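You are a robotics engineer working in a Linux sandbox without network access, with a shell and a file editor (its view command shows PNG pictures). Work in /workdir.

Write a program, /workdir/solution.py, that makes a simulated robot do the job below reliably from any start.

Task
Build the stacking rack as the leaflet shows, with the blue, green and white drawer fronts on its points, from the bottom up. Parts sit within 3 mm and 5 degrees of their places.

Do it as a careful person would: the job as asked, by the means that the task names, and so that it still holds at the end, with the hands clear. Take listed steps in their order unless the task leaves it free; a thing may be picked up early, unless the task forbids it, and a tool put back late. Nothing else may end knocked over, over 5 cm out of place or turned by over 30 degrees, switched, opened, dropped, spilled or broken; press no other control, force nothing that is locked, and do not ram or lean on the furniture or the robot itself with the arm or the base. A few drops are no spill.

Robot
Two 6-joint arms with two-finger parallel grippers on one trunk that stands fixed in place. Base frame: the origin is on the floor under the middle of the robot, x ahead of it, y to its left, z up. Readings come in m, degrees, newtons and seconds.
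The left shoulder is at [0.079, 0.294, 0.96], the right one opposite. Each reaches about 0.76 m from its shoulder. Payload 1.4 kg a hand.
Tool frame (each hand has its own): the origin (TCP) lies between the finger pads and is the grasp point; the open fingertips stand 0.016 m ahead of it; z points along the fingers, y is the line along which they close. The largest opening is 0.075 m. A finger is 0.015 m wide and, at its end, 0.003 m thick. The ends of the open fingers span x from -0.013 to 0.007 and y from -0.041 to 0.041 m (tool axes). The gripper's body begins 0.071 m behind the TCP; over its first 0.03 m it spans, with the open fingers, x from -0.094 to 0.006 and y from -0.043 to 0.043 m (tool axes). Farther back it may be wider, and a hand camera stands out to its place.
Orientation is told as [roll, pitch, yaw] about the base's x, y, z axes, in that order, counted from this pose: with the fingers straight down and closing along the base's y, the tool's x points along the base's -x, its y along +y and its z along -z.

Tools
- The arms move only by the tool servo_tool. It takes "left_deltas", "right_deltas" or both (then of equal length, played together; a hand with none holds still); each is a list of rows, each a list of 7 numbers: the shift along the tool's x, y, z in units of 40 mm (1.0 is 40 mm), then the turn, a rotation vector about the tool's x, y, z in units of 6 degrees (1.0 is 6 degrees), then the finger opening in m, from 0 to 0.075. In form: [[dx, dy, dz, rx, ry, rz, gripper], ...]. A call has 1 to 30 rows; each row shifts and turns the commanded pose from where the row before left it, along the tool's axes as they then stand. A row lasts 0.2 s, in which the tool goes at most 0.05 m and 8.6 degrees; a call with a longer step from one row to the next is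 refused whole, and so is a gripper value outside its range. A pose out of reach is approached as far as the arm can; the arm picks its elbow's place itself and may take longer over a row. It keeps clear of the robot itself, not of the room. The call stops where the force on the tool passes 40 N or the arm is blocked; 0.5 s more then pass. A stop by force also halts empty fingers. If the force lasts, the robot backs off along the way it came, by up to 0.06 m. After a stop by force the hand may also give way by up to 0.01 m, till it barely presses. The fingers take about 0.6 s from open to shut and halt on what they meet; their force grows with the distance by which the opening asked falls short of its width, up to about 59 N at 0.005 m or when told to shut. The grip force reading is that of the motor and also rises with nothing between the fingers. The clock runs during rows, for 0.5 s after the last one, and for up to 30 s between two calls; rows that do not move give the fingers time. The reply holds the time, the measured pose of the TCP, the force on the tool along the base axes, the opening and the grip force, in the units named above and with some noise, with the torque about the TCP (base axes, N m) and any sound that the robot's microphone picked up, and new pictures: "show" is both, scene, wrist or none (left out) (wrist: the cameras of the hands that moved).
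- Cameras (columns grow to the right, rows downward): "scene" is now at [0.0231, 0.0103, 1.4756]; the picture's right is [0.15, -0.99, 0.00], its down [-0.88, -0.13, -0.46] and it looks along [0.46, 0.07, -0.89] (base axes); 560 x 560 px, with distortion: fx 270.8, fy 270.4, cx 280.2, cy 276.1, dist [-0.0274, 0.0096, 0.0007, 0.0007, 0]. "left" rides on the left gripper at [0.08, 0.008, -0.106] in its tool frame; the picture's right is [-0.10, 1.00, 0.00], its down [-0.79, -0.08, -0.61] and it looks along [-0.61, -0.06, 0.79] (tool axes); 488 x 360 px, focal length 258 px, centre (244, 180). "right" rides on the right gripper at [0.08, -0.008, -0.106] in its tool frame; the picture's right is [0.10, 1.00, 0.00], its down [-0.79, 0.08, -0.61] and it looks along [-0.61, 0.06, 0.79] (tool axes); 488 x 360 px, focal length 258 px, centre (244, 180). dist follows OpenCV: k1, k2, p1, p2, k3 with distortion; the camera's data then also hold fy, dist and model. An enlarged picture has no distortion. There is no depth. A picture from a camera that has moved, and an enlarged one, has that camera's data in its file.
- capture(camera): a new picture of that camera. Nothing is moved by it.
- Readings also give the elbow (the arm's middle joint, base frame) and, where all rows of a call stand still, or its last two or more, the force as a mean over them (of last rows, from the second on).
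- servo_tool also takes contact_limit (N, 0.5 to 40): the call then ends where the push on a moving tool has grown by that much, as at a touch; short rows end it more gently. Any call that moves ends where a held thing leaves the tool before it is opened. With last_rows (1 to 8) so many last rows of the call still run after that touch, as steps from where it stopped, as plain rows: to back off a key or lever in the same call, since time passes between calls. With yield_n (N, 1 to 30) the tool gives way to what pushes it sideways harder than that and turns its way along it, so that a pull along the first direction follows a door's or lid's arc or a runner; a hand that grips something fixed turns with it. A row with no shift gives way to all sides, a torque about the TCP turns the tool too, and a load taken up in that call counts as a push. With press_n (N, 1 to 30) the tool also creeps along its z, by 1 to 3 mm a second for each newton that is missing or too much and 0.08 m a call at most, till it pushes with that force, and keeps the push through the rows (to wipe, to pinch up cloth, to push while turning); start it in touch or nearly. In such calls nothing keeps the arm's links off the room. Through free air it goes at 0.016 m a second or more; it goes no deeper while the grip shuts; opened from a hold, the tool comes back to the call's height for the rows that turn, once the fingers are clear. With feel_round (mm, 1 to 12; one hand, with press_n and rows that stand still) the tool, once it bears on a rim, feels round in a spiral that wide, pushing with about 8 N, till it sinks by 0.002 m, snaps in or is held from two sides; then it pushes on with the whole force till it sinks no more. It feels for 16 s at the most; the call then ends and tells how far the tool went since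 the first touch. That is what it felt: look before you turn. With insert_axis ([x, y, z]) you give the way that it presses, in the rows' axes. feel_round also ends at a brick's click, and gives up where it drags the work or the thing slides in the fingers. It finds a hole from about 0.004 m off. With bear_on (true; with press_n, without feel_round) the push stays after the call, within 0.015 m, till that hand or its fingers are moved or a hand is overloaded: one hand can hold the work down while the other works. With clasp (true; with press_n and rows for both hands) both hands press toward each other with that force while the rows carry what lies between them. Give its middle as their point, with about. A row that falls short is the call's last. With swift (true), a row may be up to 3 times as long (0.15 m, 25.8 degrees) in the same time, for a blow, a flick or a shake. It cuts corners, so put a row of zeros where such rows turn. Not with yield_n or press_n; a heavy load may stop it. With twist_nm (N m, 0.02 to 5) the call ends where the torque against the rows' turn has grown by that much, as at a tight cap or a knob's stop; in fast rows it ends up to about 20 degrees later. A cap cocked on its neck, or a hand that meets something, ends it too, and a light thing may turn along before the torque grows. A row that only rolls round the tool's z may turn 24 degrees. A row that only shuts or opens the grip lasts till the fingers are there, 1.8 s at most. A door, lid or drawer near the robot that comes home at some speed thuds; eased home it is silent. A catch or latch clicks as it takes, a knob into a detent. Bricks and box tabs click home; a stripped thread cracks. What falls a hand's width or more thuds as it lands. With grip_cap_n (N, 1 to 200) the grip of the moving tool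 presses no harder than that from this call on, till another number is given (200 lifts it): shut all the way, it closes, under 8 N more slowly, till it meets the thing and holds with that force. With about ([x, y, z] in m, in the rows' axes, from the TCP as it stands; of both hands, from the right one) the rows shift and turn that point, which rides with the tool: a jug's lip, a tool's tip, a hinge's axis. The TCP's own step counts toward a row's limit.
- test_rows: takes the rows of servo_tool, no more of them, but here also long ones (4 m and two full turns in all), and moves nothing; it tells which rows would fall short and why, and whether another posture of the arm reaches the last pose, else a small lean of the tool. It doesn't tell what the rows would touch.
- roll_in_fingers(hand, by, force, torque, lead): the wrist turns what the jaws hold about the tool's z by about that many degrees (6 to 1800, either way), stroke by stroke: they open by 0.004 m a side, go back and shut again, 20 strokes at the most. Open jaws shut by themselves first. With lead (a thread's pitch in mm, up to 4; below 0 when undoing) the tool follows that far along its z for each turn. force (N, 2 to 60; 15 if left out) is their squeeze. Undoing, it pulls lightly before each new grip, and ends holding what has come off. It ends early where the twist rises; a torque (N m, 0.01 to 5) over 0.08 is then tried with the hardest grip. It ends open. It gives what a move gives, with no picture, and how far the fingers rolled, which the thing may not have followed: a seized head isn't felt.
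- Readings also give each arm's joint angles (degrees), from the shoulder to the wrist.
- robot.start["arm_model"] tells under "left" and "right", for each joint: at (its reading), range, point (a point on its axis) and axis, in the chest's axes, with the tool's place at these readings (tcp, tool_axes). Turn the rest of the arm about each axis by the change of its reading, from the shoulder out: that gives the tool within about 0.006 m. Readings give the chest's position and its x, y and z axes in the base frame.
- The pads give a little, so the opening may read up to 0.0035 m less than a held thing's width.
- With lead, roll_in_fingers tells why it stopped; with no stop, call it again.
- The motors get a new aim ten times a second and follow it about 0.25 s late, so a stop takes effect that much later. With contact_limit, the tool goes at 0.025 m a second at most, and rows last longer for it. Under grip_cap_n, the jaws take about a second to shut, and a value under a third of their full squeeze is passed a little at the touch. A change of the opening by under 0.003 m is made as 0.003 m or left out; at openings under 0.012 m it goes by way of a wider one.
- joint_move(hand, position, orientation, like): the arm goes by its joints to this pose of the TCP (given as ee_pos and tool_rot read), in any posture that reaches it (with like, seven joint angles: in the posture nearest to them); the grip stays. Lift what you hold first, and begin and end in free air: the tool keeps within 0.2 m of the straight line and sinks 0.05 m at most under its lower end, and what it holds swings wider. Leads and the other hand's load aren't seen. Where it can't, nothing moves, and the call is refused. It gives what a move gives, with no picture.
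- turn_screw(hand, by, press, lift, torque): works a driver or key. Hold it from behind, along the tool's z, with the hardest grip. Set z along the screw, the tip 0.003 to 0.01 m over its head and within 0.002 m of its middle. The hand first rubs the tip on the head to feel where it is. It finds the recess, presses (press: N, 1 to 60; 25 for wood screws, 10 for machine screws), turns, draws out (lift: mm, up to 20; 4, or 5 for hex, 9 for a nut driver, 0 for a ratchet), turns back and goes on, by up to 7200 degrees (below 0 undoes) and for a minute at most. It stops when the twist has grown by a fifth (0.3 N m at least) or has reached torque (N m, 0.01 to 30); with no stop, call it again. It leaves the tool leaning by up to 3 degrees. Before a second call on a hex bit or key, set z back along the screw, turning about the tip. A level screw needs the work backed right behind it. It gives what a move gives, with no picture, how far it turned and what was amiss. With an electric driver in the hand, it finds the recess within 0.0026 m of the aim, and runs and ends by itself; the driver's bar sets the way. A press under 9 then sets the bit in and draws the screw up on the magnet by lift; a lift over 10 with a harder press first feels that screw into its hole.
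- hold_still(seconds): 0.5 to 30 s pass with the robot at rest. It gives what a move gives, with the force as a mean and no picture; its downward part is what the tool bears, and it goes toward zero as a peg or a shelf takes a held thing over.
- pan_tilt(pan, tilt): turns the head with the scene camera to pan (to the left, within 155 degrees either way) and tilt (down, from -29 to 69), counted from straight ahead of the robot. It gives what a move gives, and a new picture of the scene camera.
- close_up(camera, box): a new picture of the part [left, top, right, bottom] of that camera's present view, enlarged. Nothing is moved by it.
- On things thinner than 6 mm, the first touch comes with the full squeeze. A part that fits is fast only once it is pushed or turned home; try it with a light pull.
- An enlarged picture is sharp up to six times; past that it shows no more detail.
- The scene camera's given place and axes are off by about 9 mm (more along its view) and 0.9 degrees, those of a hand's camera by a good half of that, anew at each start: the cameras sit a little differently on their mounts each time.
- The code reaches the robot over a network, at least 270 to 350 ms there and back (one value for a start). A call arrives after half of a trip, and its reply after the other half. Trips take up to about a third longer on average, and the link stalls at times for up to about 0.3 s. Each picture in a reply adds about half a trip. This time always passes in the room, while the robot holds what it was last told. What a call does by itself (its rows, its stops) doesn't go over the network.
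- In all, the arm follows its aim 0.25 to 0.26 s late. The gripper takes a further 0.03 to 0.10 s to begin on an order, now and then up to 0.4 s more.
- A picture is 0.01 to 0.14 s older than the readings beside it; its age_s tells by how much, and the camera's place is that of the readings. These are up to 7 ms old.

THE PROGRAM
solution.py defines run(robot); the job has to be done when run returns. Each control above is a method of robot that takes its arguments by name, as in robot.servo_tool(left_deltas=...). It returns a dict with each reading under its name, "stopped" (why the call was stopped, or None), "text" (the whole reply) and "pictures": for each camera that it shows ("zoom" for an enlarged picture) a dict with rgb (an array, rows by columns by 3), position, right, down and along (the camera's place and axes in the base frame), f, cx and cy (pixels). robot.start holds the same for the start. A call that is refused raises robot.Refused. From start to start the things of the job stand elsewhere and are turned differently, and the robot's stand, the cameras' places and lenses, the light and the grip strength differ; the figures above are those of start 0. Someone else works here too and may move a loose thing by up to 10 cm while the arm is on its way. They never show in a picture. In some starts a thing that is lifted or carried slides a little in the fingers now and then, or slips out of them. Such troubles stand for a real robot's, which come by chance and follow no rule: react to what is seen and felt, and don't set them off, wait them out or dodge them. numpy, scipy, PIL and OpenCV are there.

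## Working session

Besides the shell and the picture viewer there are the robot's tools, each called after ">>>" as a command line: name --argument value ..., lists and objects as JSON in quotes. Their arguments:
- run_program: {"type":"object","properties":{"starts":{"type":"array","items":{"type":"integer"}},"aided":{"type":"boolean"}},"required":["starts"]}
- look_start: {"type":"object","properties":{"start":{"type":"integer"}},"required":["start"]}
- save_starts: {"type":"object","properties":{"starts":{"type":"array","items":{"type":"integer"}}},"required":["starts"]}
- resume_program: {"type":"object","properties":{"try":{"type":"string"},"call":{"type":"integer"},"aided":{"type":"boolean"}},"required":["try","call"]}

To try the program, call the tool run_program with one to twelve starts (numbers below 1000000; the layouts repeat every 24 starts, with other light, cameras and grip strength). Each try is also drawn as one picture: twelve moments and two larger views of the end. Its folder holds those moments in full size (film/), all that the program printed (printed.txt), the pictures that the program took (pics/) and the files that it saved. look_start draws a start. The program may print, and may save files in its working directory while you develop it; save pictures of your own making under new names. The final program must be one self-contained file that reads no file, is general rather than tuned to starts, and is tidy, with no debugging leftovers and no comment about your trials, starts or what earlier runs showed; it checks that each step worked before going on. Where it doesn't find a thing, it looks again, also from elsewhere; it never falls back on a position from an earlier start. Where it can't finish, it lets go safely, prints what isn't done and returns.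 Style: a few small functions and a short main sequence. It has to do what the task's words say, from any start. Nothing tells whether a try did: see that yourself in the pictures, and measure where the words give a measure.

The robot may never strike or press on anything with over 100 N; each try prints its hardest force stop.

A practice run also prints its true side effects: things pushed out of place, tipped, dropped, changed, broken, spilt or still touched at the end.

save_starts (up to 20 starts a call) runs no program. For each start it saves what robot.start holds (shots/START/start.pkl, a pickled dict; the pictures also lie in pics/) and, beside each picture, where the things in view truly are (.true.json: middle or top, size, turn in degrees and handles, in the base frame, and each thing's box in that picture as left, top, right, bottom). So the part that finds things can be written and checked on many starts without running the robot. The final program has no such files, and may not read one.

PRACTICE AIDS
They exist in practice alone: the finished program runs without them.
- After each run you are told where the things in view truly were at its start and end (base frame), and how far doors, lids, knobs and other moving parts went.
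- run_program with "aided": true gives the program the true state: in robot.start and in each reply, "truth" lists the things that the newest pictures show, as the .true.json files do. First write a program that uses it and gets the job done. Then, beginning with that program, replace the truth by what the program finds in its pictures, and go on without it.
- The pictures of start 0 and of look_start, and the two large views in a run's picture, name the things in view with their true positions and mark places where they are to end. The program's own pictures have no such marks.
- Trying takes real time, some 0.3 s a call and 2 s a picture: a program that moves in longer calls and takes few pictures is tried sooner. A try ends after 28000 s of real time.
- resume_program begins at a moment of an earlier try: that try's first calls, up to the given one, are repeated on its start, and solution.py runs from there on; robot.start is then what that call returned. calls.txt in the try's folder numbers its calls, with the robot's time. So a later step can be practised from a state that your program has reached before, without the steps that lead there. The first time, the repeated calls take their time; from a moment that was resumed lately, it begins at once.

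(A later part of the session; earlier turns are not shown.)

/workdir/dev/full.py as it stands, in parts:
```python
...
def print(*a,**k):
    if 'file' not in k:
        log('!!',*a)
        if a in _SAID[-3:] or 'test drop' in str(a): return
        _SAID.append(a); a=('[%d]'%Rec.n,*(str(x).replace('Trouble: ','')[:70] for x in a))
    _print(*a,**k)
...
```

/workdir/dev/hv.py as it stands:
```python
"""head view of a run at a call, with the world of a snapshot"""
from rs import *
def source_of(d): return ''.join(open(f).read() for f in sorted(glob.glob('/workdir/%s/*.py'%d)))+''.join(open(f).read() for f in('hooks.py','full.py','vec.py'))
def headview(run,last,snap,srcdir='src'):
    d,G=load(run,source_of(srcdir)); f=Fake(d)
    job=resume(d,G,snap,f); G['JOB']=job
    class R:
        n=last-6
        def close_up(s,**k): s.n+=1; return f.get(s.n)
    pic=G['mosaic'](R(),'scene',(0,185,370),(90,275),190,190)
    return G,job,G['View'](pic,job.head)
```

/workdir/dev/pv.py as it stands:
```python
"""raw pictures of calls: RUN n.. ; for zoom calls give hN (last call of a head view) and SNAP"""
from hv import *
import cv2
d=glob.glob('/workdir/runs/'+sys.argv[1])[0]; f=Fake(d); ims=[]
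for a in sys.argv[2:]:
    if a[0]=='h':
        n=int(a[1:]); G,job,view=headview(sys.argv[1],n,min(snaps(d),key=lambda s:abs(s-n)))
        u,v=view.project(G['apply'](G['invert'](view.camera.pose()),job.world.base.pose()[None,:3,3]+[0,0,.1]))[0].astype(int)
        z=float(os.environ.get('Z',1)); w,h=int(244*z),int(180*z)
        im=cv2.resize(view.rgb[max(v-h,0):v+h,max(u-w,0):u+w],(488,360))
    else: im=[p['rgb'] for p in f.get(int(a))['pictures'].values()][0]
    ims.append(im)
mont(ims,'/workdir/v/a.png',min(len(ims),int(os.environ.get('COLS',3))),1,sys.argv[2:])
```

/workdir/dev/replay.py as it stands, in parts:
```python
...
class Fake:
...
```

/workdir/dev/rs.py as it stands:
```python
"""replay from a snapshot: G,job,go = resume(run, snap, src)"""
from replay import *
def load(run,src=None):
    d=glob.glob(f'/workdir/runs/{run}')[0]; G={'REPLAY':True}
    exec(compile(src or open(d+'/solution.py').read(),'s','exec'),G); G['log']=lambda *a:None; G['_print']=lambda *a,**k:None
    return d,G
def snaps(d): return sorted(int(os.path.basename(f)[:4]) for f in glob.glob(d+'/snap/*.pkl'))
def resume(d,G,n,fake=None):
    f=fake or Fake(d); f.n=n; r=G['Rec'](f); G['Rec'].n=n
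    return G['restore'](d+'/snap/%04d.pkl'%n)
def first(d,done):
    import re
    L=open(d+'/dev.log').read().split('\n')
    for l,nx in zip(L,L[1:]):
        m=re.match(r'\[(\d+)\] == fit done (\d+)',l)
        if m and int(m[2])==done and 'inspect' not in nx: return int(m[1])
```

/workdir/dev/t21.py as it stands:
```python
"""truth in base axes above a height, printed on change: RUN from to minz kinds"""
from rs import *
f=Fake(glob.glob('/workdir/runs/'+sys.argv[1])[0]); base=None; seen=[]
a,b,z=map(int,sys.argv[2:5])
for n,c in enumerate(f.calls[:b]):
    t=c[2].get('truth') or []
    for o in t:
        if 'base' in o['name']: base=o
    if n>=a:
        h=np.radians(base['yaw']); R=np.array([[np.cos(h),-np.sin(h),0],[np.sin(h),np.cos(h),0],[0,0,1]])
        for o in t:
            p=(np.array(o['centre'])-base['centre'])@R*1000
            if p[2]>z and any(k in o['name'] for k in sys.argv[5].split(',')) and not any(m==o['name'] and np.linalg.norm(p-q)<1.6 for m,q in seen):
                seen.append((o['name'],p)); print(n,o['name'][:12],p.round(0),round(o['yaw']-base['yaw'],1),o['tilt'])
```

```bash
cd /workdir/src; cat g_arm.py
```

```text
# ---------------------------------------------------------------- the arms

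STIFFNESS = np.array([80, 80, 80, 10, 10, 10.0])            # N m a radian
SHAKE = np.outer([0.8, -0.62, 0.46, -0.32, 0.2, -0.1, 0], [1, 0, 0, 0, 1, 1]) * DEG  # frees joints from friction
LEANS = np.arange(-40, 20) * DEG
STRAIGHT = 15 * DEG                                         # with a straighter elbow the arm is unsteady
CRUISE = 0.11                                               # over the table; clears a standing post
DETOURS = [(up, back) for up in (0, 0.03, 0.06, 0.1, 0.15, 0.21) for back in (0, 0.06, 0.14)]
WEIGHTS = {'front': 2.6, 'post': 0.6, 'rail': 0.25, 'tie': 0.3, 'base': 0.0}  # N


def ball_row(a, b, radius):
    """Balls that fill the space between two centres (mm)."""
    count = 1 + int(np.ceil(norm(np.subtract(b, a)) / (1.4 * radius)))
    return np.c_[np.linspace(a, b, count), np.full(count, radius)] * MM


FINGER = np.concatenate([ball_row((6.5 - r, r, z), (back + r, r, z), r) for z, back, r in (
    (14.3, -6.5, 1.7), (10.5, -10, 2.2), (5.5, -14, 2.9), (-1, -19, 3.7), (-9, -26, 4.9), (-19, -36, 6.5),
    (-32, -52, 9.5), (-50, -92, 14))])
HAND = np.concatenate([*(ball_row((-6, y, -77), (-85, y, -77), 14) for y in (-33, -11, 11, 33)),
                       ball_row((-44, 0, -110), (-44, 0, -175), 30), ball_row((-85, -15, -97), (-85, 15, -97), 15),
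                       ball_row((-5, 0, -122), (65, 0, -122), 9), ball_row((86, -8, -122), (86, 8, -122), 15)])
LINKS = {2: ball_row((0, 0, 0), (0, 0, 252), 38),
         3: np.r_[ball_row((-45, 0, 74), (-80, 0, 74), 32), ball_row((-45, 0, 30), (-45, 0, 30), 35)]}


def place_balls(poses, balls):
    centres = apply(poses, balls[:, :3])
    return np.concatenate([centres, np.broadcast_to(balls[:, 3:], centres.shape[:-1] + (1,))], -1)


def hand_balls(opening):
    finger = FINGER + [0, opening / 2, 0, 0]
    return np.r_[finger, finger * [1, -1, 1, 1], HAND]


class Arm:
    """One arm: where its tool truly is, and how to bring it somewhere.

    Joint angles are those of the readings; poses are true ones.
    """

    def __init__(self, robot, world, side):
        self.robot, self.world, self.side, self.held, self.grips = robot, world, side, None, None
        belief, start = world.belief, robot.start
        self.linkage = Linkage(start['arm_model'][side], np.array(start['chest position']))
        self.root = Frame(belief, None, np.eye(4), spread(2, 2, 2, 0.1, 0.1, 0.1))
        self.offset, self.drift = Angles(belief, np.eye(6) * (2.5 * DEG) ** 2), Angles(belief, DRIFT)
        self.aim = self.reading(start)
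        self.q, self.width = self.linkage.inverse(self.aim), start[side + '_grip_width']
        self.opening, self.lag = self.width, np.zeros(6)
        mount = invert(self.aim) @ camera_pose(start['pictures'][side])
        self.camera = Frame(belief, self, mount, spread(4, 4, 5, 0.7, 0.7, 0.7))
        self.home = np.array([90 if side == 'left' else -90, 0, 80, 80, 0, 0]) * DEG

    def reading(self, reply):
        pose = shift(*reply[self.side + '_ee_pos'])
        pose[:3, :3] = Rotation.from_euler('xyz', reply[self.side + '_tool_rot'], degrees=True).as_matrix()
        return pose @ turn(1, np.pi)

    def true(self, q):
        return q + self.offset.value + self.drift.value

    def pose(self, q=None):
        return self.root.pose() @ self.linkage.forward(self.true(self.q if q is None else q))

    def level_axes(self):
        """Ahead, aside and up for the hand, as columns."""
        aside = unit(self.pose()[:3, 1] * (X + Y))
        return np.c_[np.cross(aside, Z), aside, Z]

    def jacobian(self):
        out, screws = self.root.jacobian(), self.linkage.screws(self.true(self.q))
        out[:, self.offset.slot] = out[:, self.drift.slot] = adjoint(self.root.pose()) @ screws
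        return out

    def joints(self, poses):
        return self.linkage.inverse(invert(self.root.pose()) @ poses) - self.true(0)

    def room(self, q):
        """The angle that is left to the nearest joint limit, or to a nearly straight elbow."""
        straight = np.minimum(q, self.true(q))[..., 2] - self.linkage.bend - STRAIGHT
        return np.minimum(np.minimum(q - self.linkage.low, self.linkage.high - q).min(-1), straight)

    def allowed(self, q):
        """The nearest joint angles that may be asked for."""
        lack = np.maximum(self.linkage.bend + STRAIGHT - DEG - q[..., 2:3], 0)
        return np.clip(q + lack * [0, -0.5, 1, -0.5, 0, 0], self.linkage.low + 1.5 * DEG, self.linkage.high - 1.5 * DEG)

    def nearest(self, poses):
        """Joint angles for poses in free air; to reach them, the tool leans about its TCP as little as will do."""
        x, y, z = np.moveaxis(poses[..., None, :3, 3], -1, 0)
        pivots = shift(x, y, z) @ turn(2, np.arctan2(y - self.linkage.hub[1], x - self.linkage.hub[0]))
        q = self.joints(pivots @ turn(1, LEANS) @ invert(pivots) @ poses[..., None, :, :])
        best = (np.abs(LEANS) + 8 * np.maximum(4 * DEG - self.room(q), 0)).argmin(-1)
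        return self.allowed(np.take_along_axis(q, best[..., None, None], -2)[..., 0, :])

    def load(self):
        """Small balls along the held part's edges, in the tool's axes."""
        points = apply(self.held.local, self.held.shape.edges[::3, :3]) if self.held else NO_BALLS[:, :3]
        return np.c_[points, np.full(len(points), MM)]

    def balls(self, q, opening, load=NO_BALLS):
        """The space that the arm takes up, with a load that is given in the tool's axes."""
        frames = [self.root.pose() @ frame for frame in self.linkage.frames(self.true(q))]
        return np.concatenate([place_balls(frames[-1], np.r_[hand_balls(opening), load]),
                               *(place_balls(frames[link], balls) for link, balls in LINKS.items())], -2)

    def space(self, q, opening):
        """The arm's balls with a margin that grows away from the fingers, and those of the hand's way down."""
        balls = self.balls(q, opening)
        far = norm(balls[..., :3] - self.pose(q)[..., None, :3, 3])
        balls[..., 3] += np.clip(0.06 * far - 2 * MM, 0, 0.012)
        hand = balls[..., 2 * len(FINGER):, :][..., :len(HAND), :]
        return np.concatenate([balls, *(hand + [0, 0, up, 0] for up in (0.03, 0.06))], -2)

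    def droop(self, q):
        """How far the held part's weight bends each joint."""
        if not self.held:
            return np.zeros(6)
        force, centre = WEIGHTS[self.held.kind] * Z, (self.pose(q) @ self.held.local)[:3, 3]
        return self.linkage.screws(self.true(q)).T @ np.r_[force, np.cross(centre, force)] / STIFFNESS

    def lead(self, q):
        """Where to aim so that the tool, with its lag and load, comes to rest at those joint angles."""
        pose = self.linkage.forward(self.allowed(q) + self.droop(q))
        pose = upright(pose) @ from_step(self.lag) @ invert(upright(pose)) @ pose
        return self.linkage.forward(self.allowed(self.linkage.inverse(pose)))

    def learn(self, goal, share, most):
        """Adds a share of the tool's miss to the lag, up to the most in shift and in turn."""
        miss = np.r_[(goal - self.pose())[:3, 3], to_step(goal @ invert(self.pose()))[3:]]
        self.lag = np.clip(self.lag + share * miss, -np.repeat(most, 3), np.repeat(most, 3))

    def drive(self, path, opening=None, rest=1, show=False):
        """Follows joint angles row by row. Gives the reply."""
        if any(self.room(q) < -30 * DEG for q in path):
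            raise Trouble(f'the way leads out of the {self.side} arm\'s reach')
        self.opening = np.clip(self.opening if opening is None else opening, 0, 0.075)
        rows = []
        for aim in map(self.lead, path):
            while norm(to_step(invert(self.aim) @ aim)) > 1e-6:
                step = to_step(invert(self.aim) @ aim)
                step /= np.ceil(max(norm(step[:3]) / 0.048, norm(step[3:]) / (8.3 * DEG)))
                rows.append([*(step[:3] / 0.04), *(step[3:] / (6 * DEG)), self.opening])
                self.aim = self.aim @ from_step(step)
        rows += [[0, 0, 0, 0, 0, 0, self.opening]] * max(rest, not rows)
        for first in range(0, len(rows), 30):
            deltas = {self.side + '_deltas': np.array(rows[first:first + 30], float).tolist()}
            reply = self.robot.servo_tool(**deltas, show='wrist' if show and first + 30 >= len(rows) else 'none')
            self.sense(reply)
            if reply['stopped'] or 'out of reach' in reply['text']:
                self.regain(reply)
                raise Trouble(f"the {self.side} arm fell short: {reply['stopped'] or 'out of reach'}")
        self.world.brush(place_balls(self.pose(), hand_balls(self.width)))
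        return reply

    def sense(self, reply):
        q = self.linkage.inverse(self.reading(reply))
        keep = np.exp(-np.abs(q - self.q).max() / (30 * DEG) - 0.01)
        self.drift.value *= keep
        self.world.belief.loosen(self.drift, (1 - keep ** 2) * DRIFT, keep)
        self.q, self.width = q, reply[self.side + '_grip_width']

    def regain(self, reply):
        """After a stop the robot's aim is unknown, so it is set to where the tool stands."""
        self.aim = self.reading(reply)
        with contextlib.suppress(self.robot.Refused):
            self.sense(self.robot.joint_move(hand=self.side, position=reply[self.side + '_ee_pos'],
                                             orientation=reply[self.side + '_tool_rot'],
                                             like=reply[self.side + '_joint angles']))

    def sweep(self, a, b, step=0.035):
        """Joint angles that lead evenly from one posture to another."""
        poses = self.linkage.forward(np.linspace(a, b, 6))
        steps = np.array([to_step(invert(one) @ other) for one, other in zip(poses, poses[1:])])
        count = int(np.ceil(5 * max(norm(steps[:, :3]).max(), 0.3 * norm(steps[:, 3:]).max(), 1e-6) / step))
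        return np.linspace(a, b, count + 1)[1:]

    def route(self, goal, opening):
        """A path to the goal's joint angles that keeps clear of everything."""
        solids, load = self.world.solids(self.held), self.load()
        ends = self.pose(np.array([self.q, goal]))[:, :3, 3]

        @functools.cache
        def tightest(a, b):
            path = self.sweep(a, b, 0.015)
            away = norm(self.pose(path)[:, None, :3, 3] - ends).min(1)
            gaps = self.world.clearance(self.balls(path, opening, load), solids).min(1)
            return gaps[gaps < 0.35 * away - 2 * MM].min(initial=np.inf)

        def stations(q):
            out = turn(2, q[0])[:3, 0]
            moves = np.array([up * Z - back * out for up, back in DETOURS])
            found = np.r_[[q], self.nearest(shift(*moves[1:].T) @ self.pose(q))]
            balls = self.balls(found, opening, load)
            low = np.maximum(self.world.table.pose()[2, 3] + CRUISE - (balls[..., 2] - balls[..., 3]).min(1), 0)
            brink = np.maximum(0.08 - self.world.inland[cells(self.pose(found)[:, :3, 3])], 0) * bool(self.held)
            return zip(norm(moves) + 5 * low * (norm(ends[0, :2] - ends[1, :2]) > 0.06) + 2 * brink, found)

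        pairs = sorted(itertools.product(stations(self.q), stations(goal)), key=lambda pair: pair[0][0] + pair[1][0])
        for gap, ((_, a), (_, b)) in itertools.product((0.022, 0.01, 0.003, -0.003), pairs):
            if all(tightest(tuple(one), tuple(other)) > gap for one, other in ((self.q, a), (b, goal), (a, b))):
                return np.concatenate([self.sweep(self.q, a), self.sweep(a, b), self.sweep(b, goal)])
        raise Trouble(f'the {self.side} arm has no clear path')

    def travel(self, goal, opening=None):
        self.drive(self.route(goal, max(self.width, opening or 0)), opening)

    def descend(self, path, show):
        """Follows a path close to the parts, unless more than the fingers would come near the rack on it."""
        balls = self.balls(path, 0)[:, 2 * len(FINGER):]
        rack = Solids(part.planned() for part in self.world.known() if part.step)
        if (rack.distance(balls[..., :3], 0.07) - balls[..., 3]).min() < 2 * MM:
            raise Trouble(f'the {self.side} hand would knock against the rack')
        return self.drive(path, show=show)

    def hover(self, goal, learning):
        """Comes down on the goal from just above it, and learns by how much the tool lags."""
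        down = self.allowed(self.joints(shift(z=np.linspace(8 * MM, 0, len(SHAKE))) @ goal))
        reply = self.descend(np.r_[self.sweep(self.q, down[0], 0.025), down + SHAKE], True)
        self.learn(goal, learning, (15 * MM, 3 * DEG))
        return reply

    def plumb(self, goal, start, end, step, show=False, up=Z):
        """Moves straight between two heights over the goal, and at the end no longer bears what it holds."""
        heights = np.linspace(start, end, 2 + int(abs(end - start) / step))[1:]
        path = self.joints(shift(*np.outer(up, heights)) @ goal)
        return self.descend(np.r_[path, path[-1] - np.outer([0.5, 1], self.droop(path[-1]))], show)

    def rise(self, height, up=Z):
        """Goes straight up, slowly at first, as far as the joints allow."""
        heights = np.r_[3, 6, 10, 15, 21, 28, np.arange(40, 200, 15)] * MM
        self.drive(self.nearest(shift(*np.outer(up, heights[heights <= height + MM])) @ self.pose()))

    def grip(self, opening):
        self.drive([], opening, rest=3)

    def picture(self):
        """A reply with a picture that is taken once the arm is at rest."""
        return self.drive([], show=True)

    def fingers(self):
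        """The balls of the hand that can be in its camera's view."""
        return place_balls(self.pose(), hand_balls(self.width)[:2 * len(FINGER) + 24])

    def view(self, reply):
        return View(reply['pictures'][self.side], self.camera)

    def look(self, reply, doubts=(), limit=0.5):
        """Brings the world up to date with the hand camera's picture in the reply."""
        return self.world.observe(self.view(reply), self.fingers(), doubts, limit)
```

```bash
cd /workdir/dev; ls ../runs/047_start401 | head -20; python3 - <<'E'
from rs import *
f=Fake('/workdir/runs/047_start401')
for n in (679,680,681):
    r=f.calls[n][2]; print(n, r['text'][:900]); print([(o['name'][:9],o['centre'],o['tilt']) for o in r['truth']])
E
python3 pv.py 047_start401 677 678 679 680
```

```text
calls.pkl
calls.txt
dev.log
film
film.png
pics
printed.txt
snap
solution.py
679 time: 1595.7
left_ee_pos: [0.5552, 0.2344, 0.9119]
left_tool_rot: [-0.9, -23.6, -61.7]
left_force: [2.4, 0.1, 0.5]
left_wrist_torque: [0.0, 0.0, -0.04]
left_grip_width: 0.0208
left_gripper_force: 60.8
left_joint angles: [4.9, 49.1, 0.0, 50.0, 68.3, 69.9, -54.8]
left_elbow: [0.279, 0.281, 1.1329]
right_ee_pos: [0.0586, -0.5917, 1.0851]
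right_tool_rot: [0.2, -19.8, -90.1]
right_force: [0.4, 0.3, -0.2]
right_wrist_torque: [0.03, -0.01, -0.02]
right_grip_width: 0.0406
right_gripper_force: 0.0
right_joint angles: [-90.4, 0.2, 0.0, 79.6, 80.3, 89.6, -0.3]
right_elbow: [0.06, -0.321, 1.2241]
left joints allow a turn about the tool's z of: [60.0, -180.0]
chest position: [-0.0001, -0.0001, 0.9599]
chest axes: [[1.0, 0.0, 0.0], [0.0, 1.0, 0.0], [0.0, 0.0, 1.0]]
head pan, tilt: [11.9, 57.0]
[('rack base', [0.489, 0.152, 0.764], 0), ('pointed r', [0.572, 0.174, 0.845], 0), ('pointed r', [0.571, 0.174, 0.771], 0), ('blue slab', [0.487, 0.152, 0.803], 0), ('rack post', [0.588, 0.112, 0.817], 0), ('rack post', [0.554, 0.236, 0.912], 1), ('rack post', [0.555, 0.236, 0.817], 0), ('rack post', [0.588, 0.112, 0.891], 0), ('pointed r', [0.407, 0.131, 0.771], 0), ('pointed r', [0.406, 0.131, 0.845], 0), ('green sla', [0.489, 0.152, 0.877], 0), ('rack post', [0.371, -0.269, 0.785], 0), ('rack post', [0.423, 0.069, 0.817], 0), ('rack post', [0.39, 0.192, 0.817], 0), ('rack post', [0.539, -0.296, 0.785], 0), ('pointed r', [0.591, -0.11, 0.751], 0)]
680 time: 1599.1
left_ee_pos: [0.5554, 0.2348, 0.8902]
left_tool_rot: [-0.4, -23.9, -61.9]
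left_force: [2.0, -0.8, 1.7]
left_wrist_torque: [0.08, 0.03, -0.02]
left_grip_width: 0.0208
left_gripper_force: 60.5
left_joint angles: [4.8, 48.0, 0.0, 56.8, 62.0, 69.9, -54.8]
left_elbow: [0.2749, 0.282, 1.137]
right_ee_pos: [0.0586, -0.5917, 1.0851]
right_tool_rot: [0.2, -19.8, -90.1]
right_force: [-0.1, 0.4, 0.1]
right_wrist_torque: [-0.02, 0.03, 0.04]
right_grip_width: 0.0406
right_gripper_force: 0.0
right_joint angles: [-90.4, 0.2, 0.0, 79.6, 80.3, 89.6, -0.3]
right_elbow: [0.06, -0.321, 1.2241]
left joints allow a turn about the tool's z of: [60.0, -180.0]
chest position: [-0.0001, -0.0001, 0.9599]
chest axes: [[1.0, 0.0, 0.0], [0.0, 1.0, 0.0], [0.0, 0.0, 1.0]]
head pan, tilt: [11.9, 57.0]
[('rack base', [0.489, 0.152, 0.764], 0), ('pointed r', [0.571, 0.174, 0.845], 0), ('pointed r', [0.571, 0.174, 0.771], 0), ('blue slab', [0.487, 0.152, 0.803], 0), ('rack post', [0.588, 0.113, 0.817], 0), ('rack post', [0.554, 0.236, 0.891], 1), ('rack post', [0.554, 0.236, 0.817], 0), ('rack post', [0.647, 0.163, 0.753], 96), ('pointed r', [0.407, 0.131, 0.771], 0), ('pointed r', [0.407, 0.131, 0.845], 0), ('green sla', [0.489, 0.152, 0.877], 0), ('rack post', [0.371, -0.269, 0.785], 0), ('rack post', [0.423, 0.069, 0.817], 0), ('rack post', [0.39, 0.192, 0.817], 0), ('rack post', [0.539, -0.296, 0.785], 0), ('pointed r', [0.591, -0.11, 0.751], 0)]
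681 time: 1601.0
left_ee_pos: [0.5554, 0.2345, 0.8901]
left_tool_rot: [-0.4, -23.9, -61.9]
left_force: [2.0, 0.2, -0.1]
left_mean force: [0.82, 0.17, 0.56]
left_wrist_torque: [0.01, 0.0, -0.01]
left_grip_width: 0.0369
left_gripper_force: 0.0
left_joint angles: [4.8, 48.0, 0.0, 56.8, 62.0, 69.9, -54.8]
left_elbow: [0.2749, 0.282, 1.137]
right_ee_pos: [0.0586, -0.5917, 1.0851]
right_tool_rot: [0.2, -19.8, -90.1]
right_force: [-0.3, 0.0, 0.1]
right_mean force: [-0.03, -0.09, 0.08]
right_wrist_torque: [0.0, 0.0, -0.03]
right_grip_width: 0.0406
right_gripper_force: 0.1
right_joint angles: [-90.4, 0.2, 0.0, 79.6, 80.3, 89.6, -0.3]
right_elbow: [0.06, -0.321, 1.2241]
left joints allow a turn about the tool's z of: [60.0, -180.0]
chest position: [-0.0001, -0.0001, 0.9599]
chest axes: [[1.0, 0.0, 0.0], [0.0, 1.0, 0.0], [0.0, 0.0, 1.0]]
head pan, tilt: [11.9, 57.0]
[('rack base', [0.489, 0.152, 0.764], 0), ('pointed r', [0.571, 0.174, 0.845], 0), ('pointed r', [0.571, 0.174, 0.771], 0), ('blue slab', [0.487, 0.152, 0.803], 0), ('rack post', [0.588, 0.113, 0.817], 0), ('rack post', [0.555, 0.235, 0.891], 0), ('rack post', [0.554, 0.236, 0.817], 0), ('rack post', [0.619, 0.17, 0.751], 90), ('pointed r', [0.407, 0.131, 0.771], 0), ('pointed r', [0.406, 0.131, 0.845], 0), ('green sla', [0.489, 0.152, 0.877], 0), ('rack post', [0.371, -0.269, 0.785], 0), ('rack post', [0.423, 0.069, 0.817], 0), ('rack post', [0.39, 0.192, 0.817], 0), ('rack post', [0.539, -0.296, 0.785], 0), ('pointed r', [0.591, -0.11, 0.751], 0)]
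```

View /workdir/v/a.png

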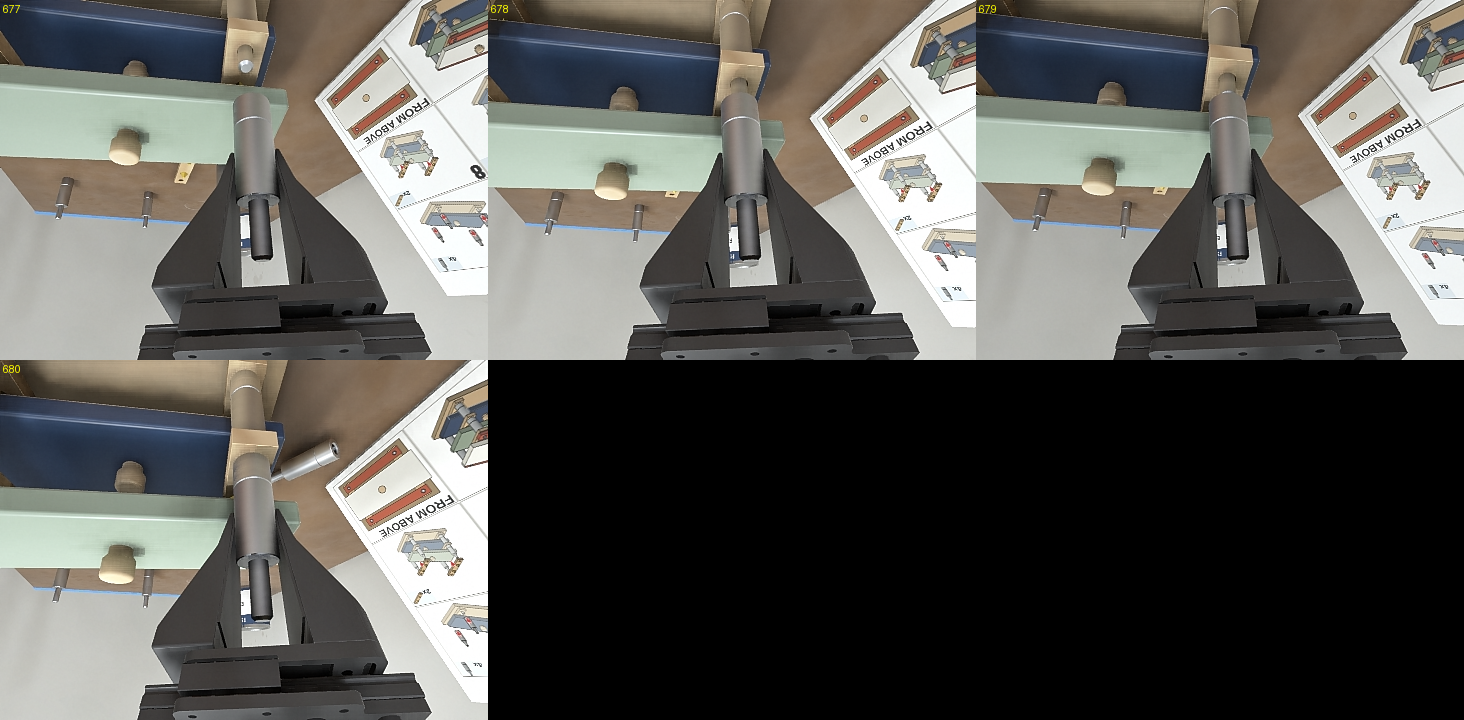

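```bash
cd /workdir/dev; cat lg.sh; grep -n "726\]" ../runs/047_start401/dev.log | head -3 | cut -c1-600; cat hooks.py | head -80; sed -n '/^class Part/,$p' ../src/c_filter.py; cat ../src/d_vision.py
```

```text
#!/bin/bash
# lg.sh RUN from to [width]: compact log
awk -F'[][]' -v a=$2 -v b=$3 '$2>=a && $2<=b' /workdir/runs/$1/dev.log | sed 's/inhand/ih/; s/  */ /g' | cut -c1-${4:-150}
623:[726]   see cam0.0mm/0.00 ti4:0.88 ti5:0.83 ra10:0.92 gr2:0.90 wh3:0.98 ba0:0.98 ra11:0.92 ra8:0.79 ra6:0.88 ra7:0.90 po18:0.79 bl1:0.97 po16:0.91 ra9:0.78 po14:0.90 po19:0.92 *po17:0.89 *po12:0.90 *po13:0.89 *po15:0.48
624:[726] FRONT head gr2 [0.1 0.3] true [ 0. -0.]
625:[726]   offs gr2 [0.1 0.3 0.1] po17 [-0.3  0.8 -0.4] po15 [ 0.1  0.3 -0.1] po12 [ 0.3 -0.5 -0. ] po13 [ 0.2  0.1 -0.1] True


# ======================= development hooks
import pickle as _pk, time as _tm, os as _os, traceback as _tb
np.set_printoptions(precision=2, suppress=True, linewidth=200)
_LOG = open('dev.log', 'w') if not globals().get('REPLAY') else None
def log(*a):
    print('[%d]' % Rec.n, *a, file=_LOG, flush=True)
class Rec:
    n = 0; seen = {}
    def __init__(s, robot):
        s._r = robot; s.start = robot.start; s.Refused = robot.Refused; s.truth = robot.start.get('truth')
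        s._f = open('calls.pkl', 'wb') if not globals().get('REPLAY') else None
        s._save('start', {}, robot.start); Rec.me = s
    def _save(s, name, k, r):
        if s._f:
            r = dict(r)
            if 'pictures' in r: r['pictures'] = {c: {a: b for a, b in p.items() if a != 'rgb'} for c, p in r['pictures'].items()}
            _pk.dump((name, k, r), s._f); s._f.flush()
    def __getattr__(s, name):
        def f(**k):
            r = getattr(s._r, name)(**k); Rec.n += 1; s._save(name, k, r); s.last = r
            if r.get('truth'):
                s.truth = r['truth']
                for o in s.truth: Rec.seen[o['name'].split()[0 if 'front' in o['name'] else -1]] = o.get('centre')
            if r.get('stopped') or 'sound' in r.get('text', ''): log('STOP/SOUND', r.get('stopped'), [l for l in r['text'].split('\n') if 'sound' in l])
            return r
        return f
_observe = World.observe
def observe(self, view, balls=NO_BALLS, doubts=(), limit=0.5):
    before = view.camera.pose(); held = [p for p in self.known() if isinstance(p.parent, Arm)]; hb = [p.local for p in held]
    out = _observe(self, view, balls, doubts, limit); d = to_step(invert(before) @ view.camera.pose())
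    log('  see cam%.1fmm/%.2f' % (norm(d[:3]) / MM, norm(d[3:]) / DEG), ' '.join('%s%s:%.2f' % ('*' * (p in doubts), tag(p), s) for p, s in out.items()),
        *['inhand %s' % (to_step(invert(b) @ p.local) / [MM, MM, MM, DEG, DEG, DEG]).round(1) for p, b in zip(held, hb)])
    if globals().get('ON_VIEW'): ON_VIEW(self, view, balls, out)
    return out
World.observe = observe
def tag(p): return p.name[:2] + str(p.slot.start // 6 - 1)
class _P(_pk.Pickler):
    def persistent_id(s, o):
        if isinstance(o, type) and globals().get(o.__name__) is o: return o.__name__
        if isinstance(o, Rec): return 'ROBOT'
class _U(_pk.Unpickler):
    def persistent_load(s, i): return getattr(Rec, 'me', None) if i == 'ROBOT' else globals()[i]
def snapshot(job):
    if not globals().get('REPLAY'):
        _os.makedirs('snap', exist_ok=True)
        with open('snap/%04d.pkl' % (Rec.n + Rec.base), 'wb') as f: _P(f).dump(job)
def restore(path):
    with open(path, 'rb') as f: return _U(f).load()
Rec.base = 0
class Part(Frame):
    """A part of the rack. It is loose, held by an arm, or fitted on the base for a step.

    The parent of a loose part is the table only if it lies flat on that; else it is the base.
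    """

    def __init__(self, table, name):
        super().__init__(table.belief, table, np.eye(4), np.zeros((6, 6)))
        self.name, self.kind = name, name.split()[-1]
        self.shape = SHAPES[self.kind]
        self.found, self.step, self.misses, self.laid = False, None, 0, False

    def placed(self):
        return self.shape, self.pose()

    def planned(self):
        """The same, but a fitted part counts as right in its seat; the fingers can nudge it that far."""
        return self.shape, self.parent.pose() @ self.step.seat if self.step else self.pose()

    def ends(self, pose):
        return apply(pose, np.outer([-0.8, 0.8], X) * self.shape.solids[0, 3])

    def tipped(self):
        return bool(self.pose()[2, 2] < 0.5)

    def lost(self):
        return not self.step and (self.misses > 1 or not self.found)

    def slides(self):
        """Whether it lies on something with no pin or finger to hold it."""
        return type(self.parent) in (Frame, Part) and (self.kind == 'front' or not self.step)

    def doubt(self, cov):
        """A covariance that is given in upright axes, in the part's own terms."""
        return self.carry(cov, upright(self.pose()))


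class Solids:
    """The solids of some shapes, at their poses."""

    def __init__(self, placed):
        rows = [(pose, row) for shape, pose in placed for row in shape.solids]
        self.poses = np.array([pose @ shift(*row[:3]) for pose, row in rows]).reshape(-1, 4, 4)
        self.sizes = np.array([row[3:] for _, row in rows]).reshape(-1, 4)

    def distance(self, points, limit):
        """Signed distance from each point to the nearest solid, up to the limit."""
        flat = points.reshape(-1, 3)
        best = np.full(len(flat), limit)
        for pose, size in zip(self.poses, self.sizes):
            reach = np.abs(pose[:3, :3]) @ (size[:3] + size[3] * (X + Y)) + limit
            near = np.flatnonzero(np.abs(flat[:, 2] - pose[2, 3]) < reach[2])
            near = near[(np.abs(flat[near, :2] - pose[:2, 3]) < reach[:2]).all(1)]
            if len(near):
                x, y, z = (np.abs((flat[near] - pose[:3, 3]) @ pose[:3, :3]) - size[:3]).T
                best[near] = np.minimum(best[near], corner_distance(corner_distance(x, y) - size[3], z))
        return best.reshape(points.shape[:-1])

    def hide(self, eye, points):
        """Which points lie behind a solid, as seen from the eye."""
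        hidden = np.zeros(len(points), bool)
        for pose, size in zip(self.poses, self.sizes):
            start, rays = (eye - pose[:3, 3]) @ pose[:3, :3], (points - eye) @ pose[:3, :3] + 1e-12
            half = size[:3] + size[3] * (X + Y) - 0.8 * MM
            a, b = (-half - start) / rays, (half - start) / rays
            enter, leave = np.minimum(a, b).max(1).clip(0), np.maximum(a, b).min(1).clip(None, 1)
            hit = enter < leave
            if size[3] and hit.any():
                nearest = np.clip(-(rays[:, :2] @ start[:2]) / norm(rays[:, :2]) ** 2, enter, leave)
                hit &= norm(start[:2] + nearest[:, None] * rays[:, :2]) < half[0]
            hidden |= hit
        return hidden


def corner_distance(a, b):
    return np.hypot(np.maximum(a, 0), np.maximum(b, 0)) + np.minimum(np.maximum(a, b), 0)


# ---------------------------------------------------------------- matching edges

class View:
    """A pinhole picture and the frame of the camera that took it."""

    def __init__(self, picture, camera):
        self.rgb, self.camera, self.f = np.ascontiguousarray(picture['rgb']), camera, picture['f']
        self.centre = np.array([picture['cx'], picture['cy']]) - 0.5
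        self.size = np.array(self.rgb.shape[1::-1])
        sample = self.rgb[::4, ::4]
        mix = np.array([[1, 1, 1], [3, 0, -3], [-2, 4, -2]]) / (3 * np.median(sample[sample > 0]))
        self.colour = cv2.transform(self.rgb.astype(np.float32), mix.astype(np.float32))
        self.faint, self.gaps = self.find_edges()

    def find_edges(self):
        """The contrast that counts as an edge, and for eight directions the way to the nearest one."""
        smooth = cv2.GaussianBlur(self.colour, (0, 0), 0.8)
        dx, dy = (cv2.Sobel(smooth, -1, *order, scale=1 / 8) for order in ((1, 0), (0, 1)))
        xx, yy, xy = (np.einsum('ijk,ijk->ij', a, b) for a, b in ((dx, dx), (dy, dy), (dx, dy)))
        strength, angle = np.sqrt(xx + yy), np.arctan2(2 * xy, xx - yy) / 2
        faint = max(0.012, 2.2 * float(np.percentile(strength[::3, ::3][strength[::3, ::3] > 0], 35)))
        gradient = [(np.minimum(strength / faint, 200) * 100 * f(angle)).astype(np.int16) for f in (np.cos, np.sin)]
        ridge = cv2.Canny(*gradient, 100, 160, L2gradient=True) > 0
        gaps = []
        for direction in np.arange(8) * np.pi / 8:
            along = ridge.copy()
            along[ridge] = np.abs(np.cos(angle[ridge] - direction)) > 0.92
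            gap = cv2.distanceTransform((~along).astype(np.uint8), cv2.DIST_L2, 3)
            gaps.append(np.minimum(4 * gap, 255).astype(np.uint8))
        return faint, np.array(gaps)

    def project(self, local):
        """Pixels of points that are given in the camera's axes."""
        return local[..., :2] / np.maximum(local[..., 2:], 1e-3) * self.f + self.centre

    def shows(self, pixels, border=4):
        return ((pixels > border) & (pixels < self.size - 1 - border)).all(-1)

    def outline(self, shape, pose, solids, balls):
        """Points and tangents, in the shape's axes, of its edges that this view should show."""
        eye = self.camera.pose()
        points, tangents, normal_a, normal_b, radius = np.split(shape.edges, [3, 6, 9, 12], 1)
        sight = (invert(pose) @ eye)[:3, 3] - points
        offsets = radius * unit(np.cross(tangents, sight))
        points, normals = points + offsets, np.array([normal_a, normal_b])
        widths = (normals * sight).sum(-1) * self.f * 10 * MM / norm(sight) ** 2
        keep = np.where(radius[:, 0], ((normals * offsets).sum(-1) >= 0).all(0), widths.max(0) > 2)
        keep &= ~((widths > 0.4) & (widths < 2)).any(0)
        keep &= norm(np.cross(tangents, unit(sight))) > 0.3
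        world = apply(pose, points)
        keep &= self.shows(self.project(apply(invert(eye), world)))
        keep[keep] = ~solids.hide(eye[:3, 3], world[keep])
        if keep.any() and len(balls):
            rays, offsets = world[keep] - eye[:3, 3], balls[:, :3] - eye[:3, 3]
            nearest = np.clip(rays @ offsets.T / norm(rays)[:, None] ** 2, 0, 1)
            keep[keep] = (norm(nearest[..., None] * rays[:, None] - offsets) > balls[:, 3] + 2 * MM).all(1)
        return points[keep], tangents[keep]

    def linearise(self, pose, points, tangents):
        """Pixels, edge normals, and how a small motion of the pose moves the pixels."""
        relative = invert(self.camera.pose()) @ pose
        local = apply(relative, points)
        lens = np.zeros((len(points), 2, 3))
        lens[:, 0, 0] = lens[:, 1, 1] = 1
        lens[:, :, 2] = -local[:, :2] / local[:, 2:]
        lens = lens * (self.f / local[:, 2, None, None]) @ relative[:3, :3]
        normals = unit(np.einsum('ijk,ik->ij', lens, tangents))[:, ::-1] * [1, -1]
        return self.project(local), normals, np.concatenate([lens, np.cross(points[:, None], lens)], 2)

    def search(self, pose, points, tangents, cov):
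        """The motion of the pose, within the covariance, that best lays the points on edges."""
        every = 1 + len(points) // 120
        pixels, normals, slopes = self.linearise(pose, points[::every], tangents[::every])
        root = np.linalg.cholesky(cov + 1e-14 * np.eye(6))
        slopes = slopes @ root
        gram = np.einsum('ijk,ijl->kl', slopes, slopes) / len(slopes)
        reach = np.sqrt(np.trace(gram))
        if reach < 1.0:
            return np.zeros(6)
        directions = np.round(np.arctan2(normals[:, 1], normals[:, 0]) / np.pi * 8).astype(int) % 8
        random = np.random.default_rng(0)
        tries = random.standard_normal((int(np.clip(200 * reach, 300, 3000)), 6)) * 1.2
        tries[0] = 0
        for blur in np.geomspace(max(reach / 3, 1.2), 1.0, 2 + int(1.5 * np.log2(reach))):
            moved = (pixels + 0.5).astype(np.float32) + (tries @ slopes.reshape(-1, 6).T).reshape(len(tries), -1, 2)
            u, v = (np.clip(moved[..., i], 0, self.size[i] - 1).astype(np.int32) for i in (0, 1))
            closeness = np.exp(-0.5 * (np.arange(256) / 4 / blur) ** 2)
            scores = closeness[self.gaps[directions, v, u]].mean(1) - 0.004 * norm(tries) ** 2
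            best = tries[np.argsort(-scores)[:20]]
            scatter = np.linalg.cholesky(np.linalg.inv(4 * np.eye(6) + 4 * gram / blur ** 2))
            tries = np.r_[best, np.repeat(best, 20, 0) + random.standard_normal((400, 6)) @ scatter.T]
        return root @ best[0]

    def nearest_edges(self, pixels, normals, reach):
        """For each pixel, the way along its normal to the best edge; NaN where there is none."""
        steps = np.arange(-reach - 2.5, reach + 2.6, 0.5)
        spots = (pixels[:, None, None] + steps[:, None, None] * normals[:, None, None]
                 + np.array([-1.2, 0, 1.2])[:, None] * (normals[:, ::-1] * [1, -1])[:, None, None])
        spots = spots.reshape(len(pixels), -1, 2).astype(np.float32)
        profile = cv2.remap(self.colour, spots, None, cv2.INTER_LINEAR, borderMode=cv2.BORDER_REPLICATE)
        profile = profile.reshape(len(pixels), len(steps), 3, 3).mean(2)
        slope = 2 * norm(gaussian_filter1d(profile, 1.4, axis=1, order=1))
        before, here, after = slope[:, :-2], slope[:, 1:-1], slope[:, 2:]
        peaks = (here > before) & (here >= after) & (here > self.faint) & (np.abs(steps[1:-1]) <= reach)
        ways = steps[1:-1] + 0.25 * (before - after) / np.minimum(before - 2 * here + after, -1e-9)
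        best = (peaks * here * np.exp(-(steps[1:-1] / reach) ** 2)).argmax(1)
        return np.where(peaks.any(1), ways[np.arange(len(pixels)), best], np.nan)

    def fit(self, pose, points, tangents, cov, search_cov):
        """Fits the pose to the picture: the share of points on edges, the motion, and its evidence."""
        step = self.search(pose, points, tangents, search_cov)
        for reach, tolerance in ((3, 1.0), (2, 0.6), (2, 0.5)):
            pixels, normals, slopes = self.linearise(pose @ from_step(step), points, tangents)
            misses = self.nearest_edges(pixels, normals, reach)
            matched = np.isfinite(misses)
            slopes = np.einsum('ij,ijk->ik', normals, slopes)[matched]
            wanted = misses[matched] + slopes @ step
            noise = (0.25 ** 2 + (norm(slopes[:, :3]) * 0.15 * MM) ** 2) * max(3, matched.sum() / 12)
            for _ in range(3):
                weights = 1 / noise / (1 + ((wanted - slopes @ step) / tolerance) ** 2)
                information, pull = (slopes.T * weights) @ slopes, (slopes.T * weights) @ wanted
                step = cov @ np.linalg.solve(np.eye(6) + information @ cov, pull)
        share = np.exp(-0.5 * (wanted - slopes @ step) ** 2).sum() / len(points)
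        return share, step, information, pull
```

```bash
cd /workdir/dev; cat > t22.py <<'E'
import re,glob,collections,numpy as np,sys
D=collections.defaultdict(list)
for d in sorted(glob.glob('/workdir/runs/0[34][0-9]_*')):
    try: L=open(d+'/dev.log').read().split('\n')
    except OSError: continue
    if int(d.split('/')[-1][:3])<int(sys.argv[1]): continue
    prev=''
    for i,l in enumerate(L):
        if '== inspect' in l or '== survey' in l or '== fit' in l: prev=prev+l if '== survey' in l else l
        if 'see cam' in l and i and '== survey' in L[i-1] and any('inspect' in x for x in L[max(0,i-12):i]):
            for k,n,s in re.findall(r'\*(\w\w)(\d+):([\d.]+)',l): D[k].append((float(s),d[-12:],l[:6],n))
for k,v in D.items():
    s=np.array([x[0] for x in v]); print(k,len(s),np.percentile(s,[0,1,5,25,50]).round(2),[x for x in sorted(v) if x[0]<.72][:14])
E
python3 t22.py 36
```

```text
ti 263 [0.79 0.8  0.83 0.88 0.91] []
ra 536 [0.75 0.82 0.89 0.91 0.93] []
po 748 [0.25 0.74 0.78 0.83 0.86] [(0.25, '040_start294', '[407] ', '15'), (0.48, '047_start401', '[726] ', '15')]
```

```bash
cd /workdir/dev; python3 t21.py 047_start390 500 800 140 rail | head -50; ./lg.sh 047_start390 628 705 210 | grep -E "see|misfit|ADOPT|!!|==" | head -60
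```

```text
636 pointed rail [-114.   -0.  215.] 0.0 0
638 pointed rail [-85.  -1. 188.] 0.0 1
639 pointed rail [-85.   0. 175.] 0.0 0
640 pointed rail [-85.   1. 155.] 0.0 0
682 pointed rail [-87.  -0. 155.] 0.0 1
[628] see cam0.0mm/0.00 ti4:0.93 ti5:0.90 ra8:0.95 wh3:0.99 gr2:0.97 po18:0.84 po19:0.82 ba0:0.85 po13:0.84 bl1:0.89 po16:0.83 ra9:0.84 ra7:0.92 po17:0.84 ra10:0.87 po12:0.76
[628] >> ADOPT ra6 0.95/62 table [0.57 0.48 0.74] tilt 0
[628] == fit done 15
[630] see cam0.6mm/0.24 ti4:0.94 *ra6:0.94
[631] see cam0.7mm/0.11 ti4:0.96 *ra6:0.94
[635] see cam0.7mm/0.12 ti4:0.96 *ra6:0.90 ih [-0.3 -0. -0.4 0.1 0.1 -0.1]
[637] see cam0.9mm/0.14 wh3:0.98 gr2:0.96 ra8:0.89 po18:0.86 po16:0.84 bl1:0.98 po19:0.87 ra9:0.90 *ra6:0.93 ih [ 0.1 0.1 -0.1 0.2 -0. 0. ]
[638] see cam0.6mm/0.04 gr2:0.97 wh3:0.97 ra8:0.91 po16:0.91 po18:0.79 bl1:0.97 ra9:0.86 po13:0.78 po17:0.97 *ra6:0.92 ih [ 0.1 0. -0. -0. 0. 0. ]
[638] misfit 0.9 32.9
[639] see cam0.2mm/0.07 gr2:0.97 wh3:0.99 ra8:0.91 po16:0.90 bl1:0.95 po18:0.75 ra9:0.88 po17:0.94 *ra6:0.93 ih [ 0. -0. -0. -0. -0. -0.]
[639] misfit 0.7 19.5
[639] misfit 0.7 19.5
[639] misfit 0.7 19.5
[639] misfit 0.7 19.5
[639] misfit 0.7 19.5
[640] see cam0.2mm/0.11 gr2:0.94 wh3:0.99 ra8:0.88 po18:0.89 bl1:0.95 po16:0.86 po19:0.89 po17:0.85 ra7:0.94 ra9:0.87 ra11:0.92 *ra6:0.90 ih [-0. -0. 0. 0.1 -0. -0.1]
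[640] misfit 0.6 0.2
[643] see cam0.1mm/0.13 gr2:0.96 wh3:0.98 ra8:0.92 po16:0.88 po18:0.78 ra9:0.85 po19:0.85 bl1:0.91 po13:0.85 *ra6:0.93
[643] misfit 0.2 0.1
[643] == fit done 16
[643] == inspect done 16
[643] == survey done 16
[650] see cam0.0mm/0.00 ti4:0.92 ti5:0.90 wh3:0.99 gr2:0.96 ba0:0.96 po13:0.81 po18:0.77 bl1:0.83 po16:0.82 ra9:0.77 po17:0.82 ra7:0.93 ra10:0.80 po12:0.74 po19:0.84 *ra8:0.93 *ra6:0.96
[650] == rescue done 16
[650] == fit done 16
[652] see cam1.1mm/0.43 ti4:0.91 po14:0.84 ba0:0.65 ra10:0.78 *wh3:0.97
[653] see cam1.2mm/0.15 ti4:0.93 ba0:0.76 po14:0.91 ra10:0.88 *wh3:0.94
[657] see cam0.7mm/0.14 ti4:0.95 po14:0.86 ra10:0.88 ba0:0.95 *wh3:0.99 ih [-0.2 0.7 -0.2 -0. 0.3 0.1]
[658] !! DROP wh3 [0.46 0.21 0.98] from rack 0.00
[659] !! Trouble: the left arm fell short: test drop.
[661] == survey done 16
[668] see cam0.0mm/0.00 ti4:0.92 ti5:0.90 ra8:0.92 ra6:0.48 gr2:0.66 ba0:0.90 po13:0.82 po18:0.78 bl1:0.86 po16:0.66 ra9:0.85 po17:0.84 ra7:0.88 ra10:0.81 po12:0.79 po19:0.00
[668] >> ADOPT wh3 0.99/46 lean [0.45 0.24 0.92] tilt 18
[668] == fit done 16
[670] see cam0.6mm/0.17 ra8:0.91 po16:0.93 *wh3:0.90
[671] see cam0.5mm/0.15 ra8:0.85 po16:0.82 gr2:0.94 ra6:0.76 *wh3:0.92
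[672] see cam0.5mm/0.08 ra8:0.84 ra6:0.77 po16:0.82 gr2:0.90 *wh3:0.91
[677] see cam1.3mm/0.27 ra8:0.42 ra6:0.83 gr2:0.79 po16:0.14 *wh3:0.88 ih [-0.5 1.4 1. 0.3 0.4 -0.5]
[679] see cam0.2mm/0.09 ra8:0.23 ra6:0.88 gr2:0.86 po19:0.80 po16:0.80 *wh3:0.90 ih [ 0.4 -1.2 -0.6 -0.2 -0.3 0.3]
[680] see cam0.4mm/0.23 gr2:0.83 ra8:0.29 ra6:0.87 *wh3:0.90 ih [ 0.1 -0.3 -0.2 -0.1 -0.1 0.1]
[680] misfit 1.8 5.9
[681] see cam0.3mm/0.07 gr2:0.83 ra8:0.30 ra6:0.91 *wh3:0.88 ih [ 0. -0.1 -0. -0. -0. 0.1]
[681] misfit 0.7 6.6
[682] see cam3.5mm/0.45 gr2:0.76 ra8:0.30 ra6:0.86 po13:0.37 *wh3:0.87 ih [ 0.1 0.1 -0. 0.4 -0.2 0. ]
[682] misfit 2.9 2.8
[682] misfit 2.9 2.8
[684] see cam3.2mm/0.66 ra8:0.34 gr2:0.81 ra6:0.86 *wh3:0.94 ih [ 0. -1.4 0.1 0.5 -0.1 0.2]
[686] see cam0.6mm/0.16 ra8:0.31 ra6:0.82 gr2:0.85 po19:0.78 po16:0.89 *wh3:0.97 ih [ 0. -0. -0. 0. 0. 0.]
[687] see cam1.1mm/0.13 gr2:0.81 ra8:0.25 ra6:0.91 po13:0.32 *wh3:0.97 ih [ 0. -0. -0. 0. -0. -0.]
[687] misfit 0.3 7.2
[688] see cam4.1mm/0.61 gr2:0.79 ra8:0.34 ra6:0.81 po13:0.22 *wh3:0.95 ih [ 0. 0. 0. 0.1 -0. -0. ]
[688] misfit 4.2 2.9
[688] misfit 4.2 2.9
[690] see cam4.0mm/0.76 ra8:0.42 gr2:0.82 ra6:0.79 *wh3:0.92 ih [ 0. 0. -0. 0. 0. 0.]
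[692] see cam0.3mm/0.08 ra8:0.34 ra6:0.81 gr2:0.85 po16:0.90 po19:0.85 *wh3:0.96 ih [ 0. 0. 0. 0. -0. 0.]
[693] see cam0.9mm/0.04 ra8:0.32 gr2:0.79 ra6:0.83 po13:0.16 *wh3:0.95 ih [ 0. -0. 0. -0. 0. 0.]
[693] misfit 0.4 11.0
[694] see cam0.3mm/0.11 gr2:0.83 ra8:0.21 ra6:0.85 *wh3:0.97 ih [-0. 0.1 -0. 0.1 -0. -0. ]
[694] misfit 0.4 6.7
[695] see cam0.7mm/0.16 gr2:0.84 ra8:0.31 ra6:0.80 po13:0.30 *wh3:0.93 ih [ 0.1 0.1 -0. 0.4 -0.1 -0. ]
```

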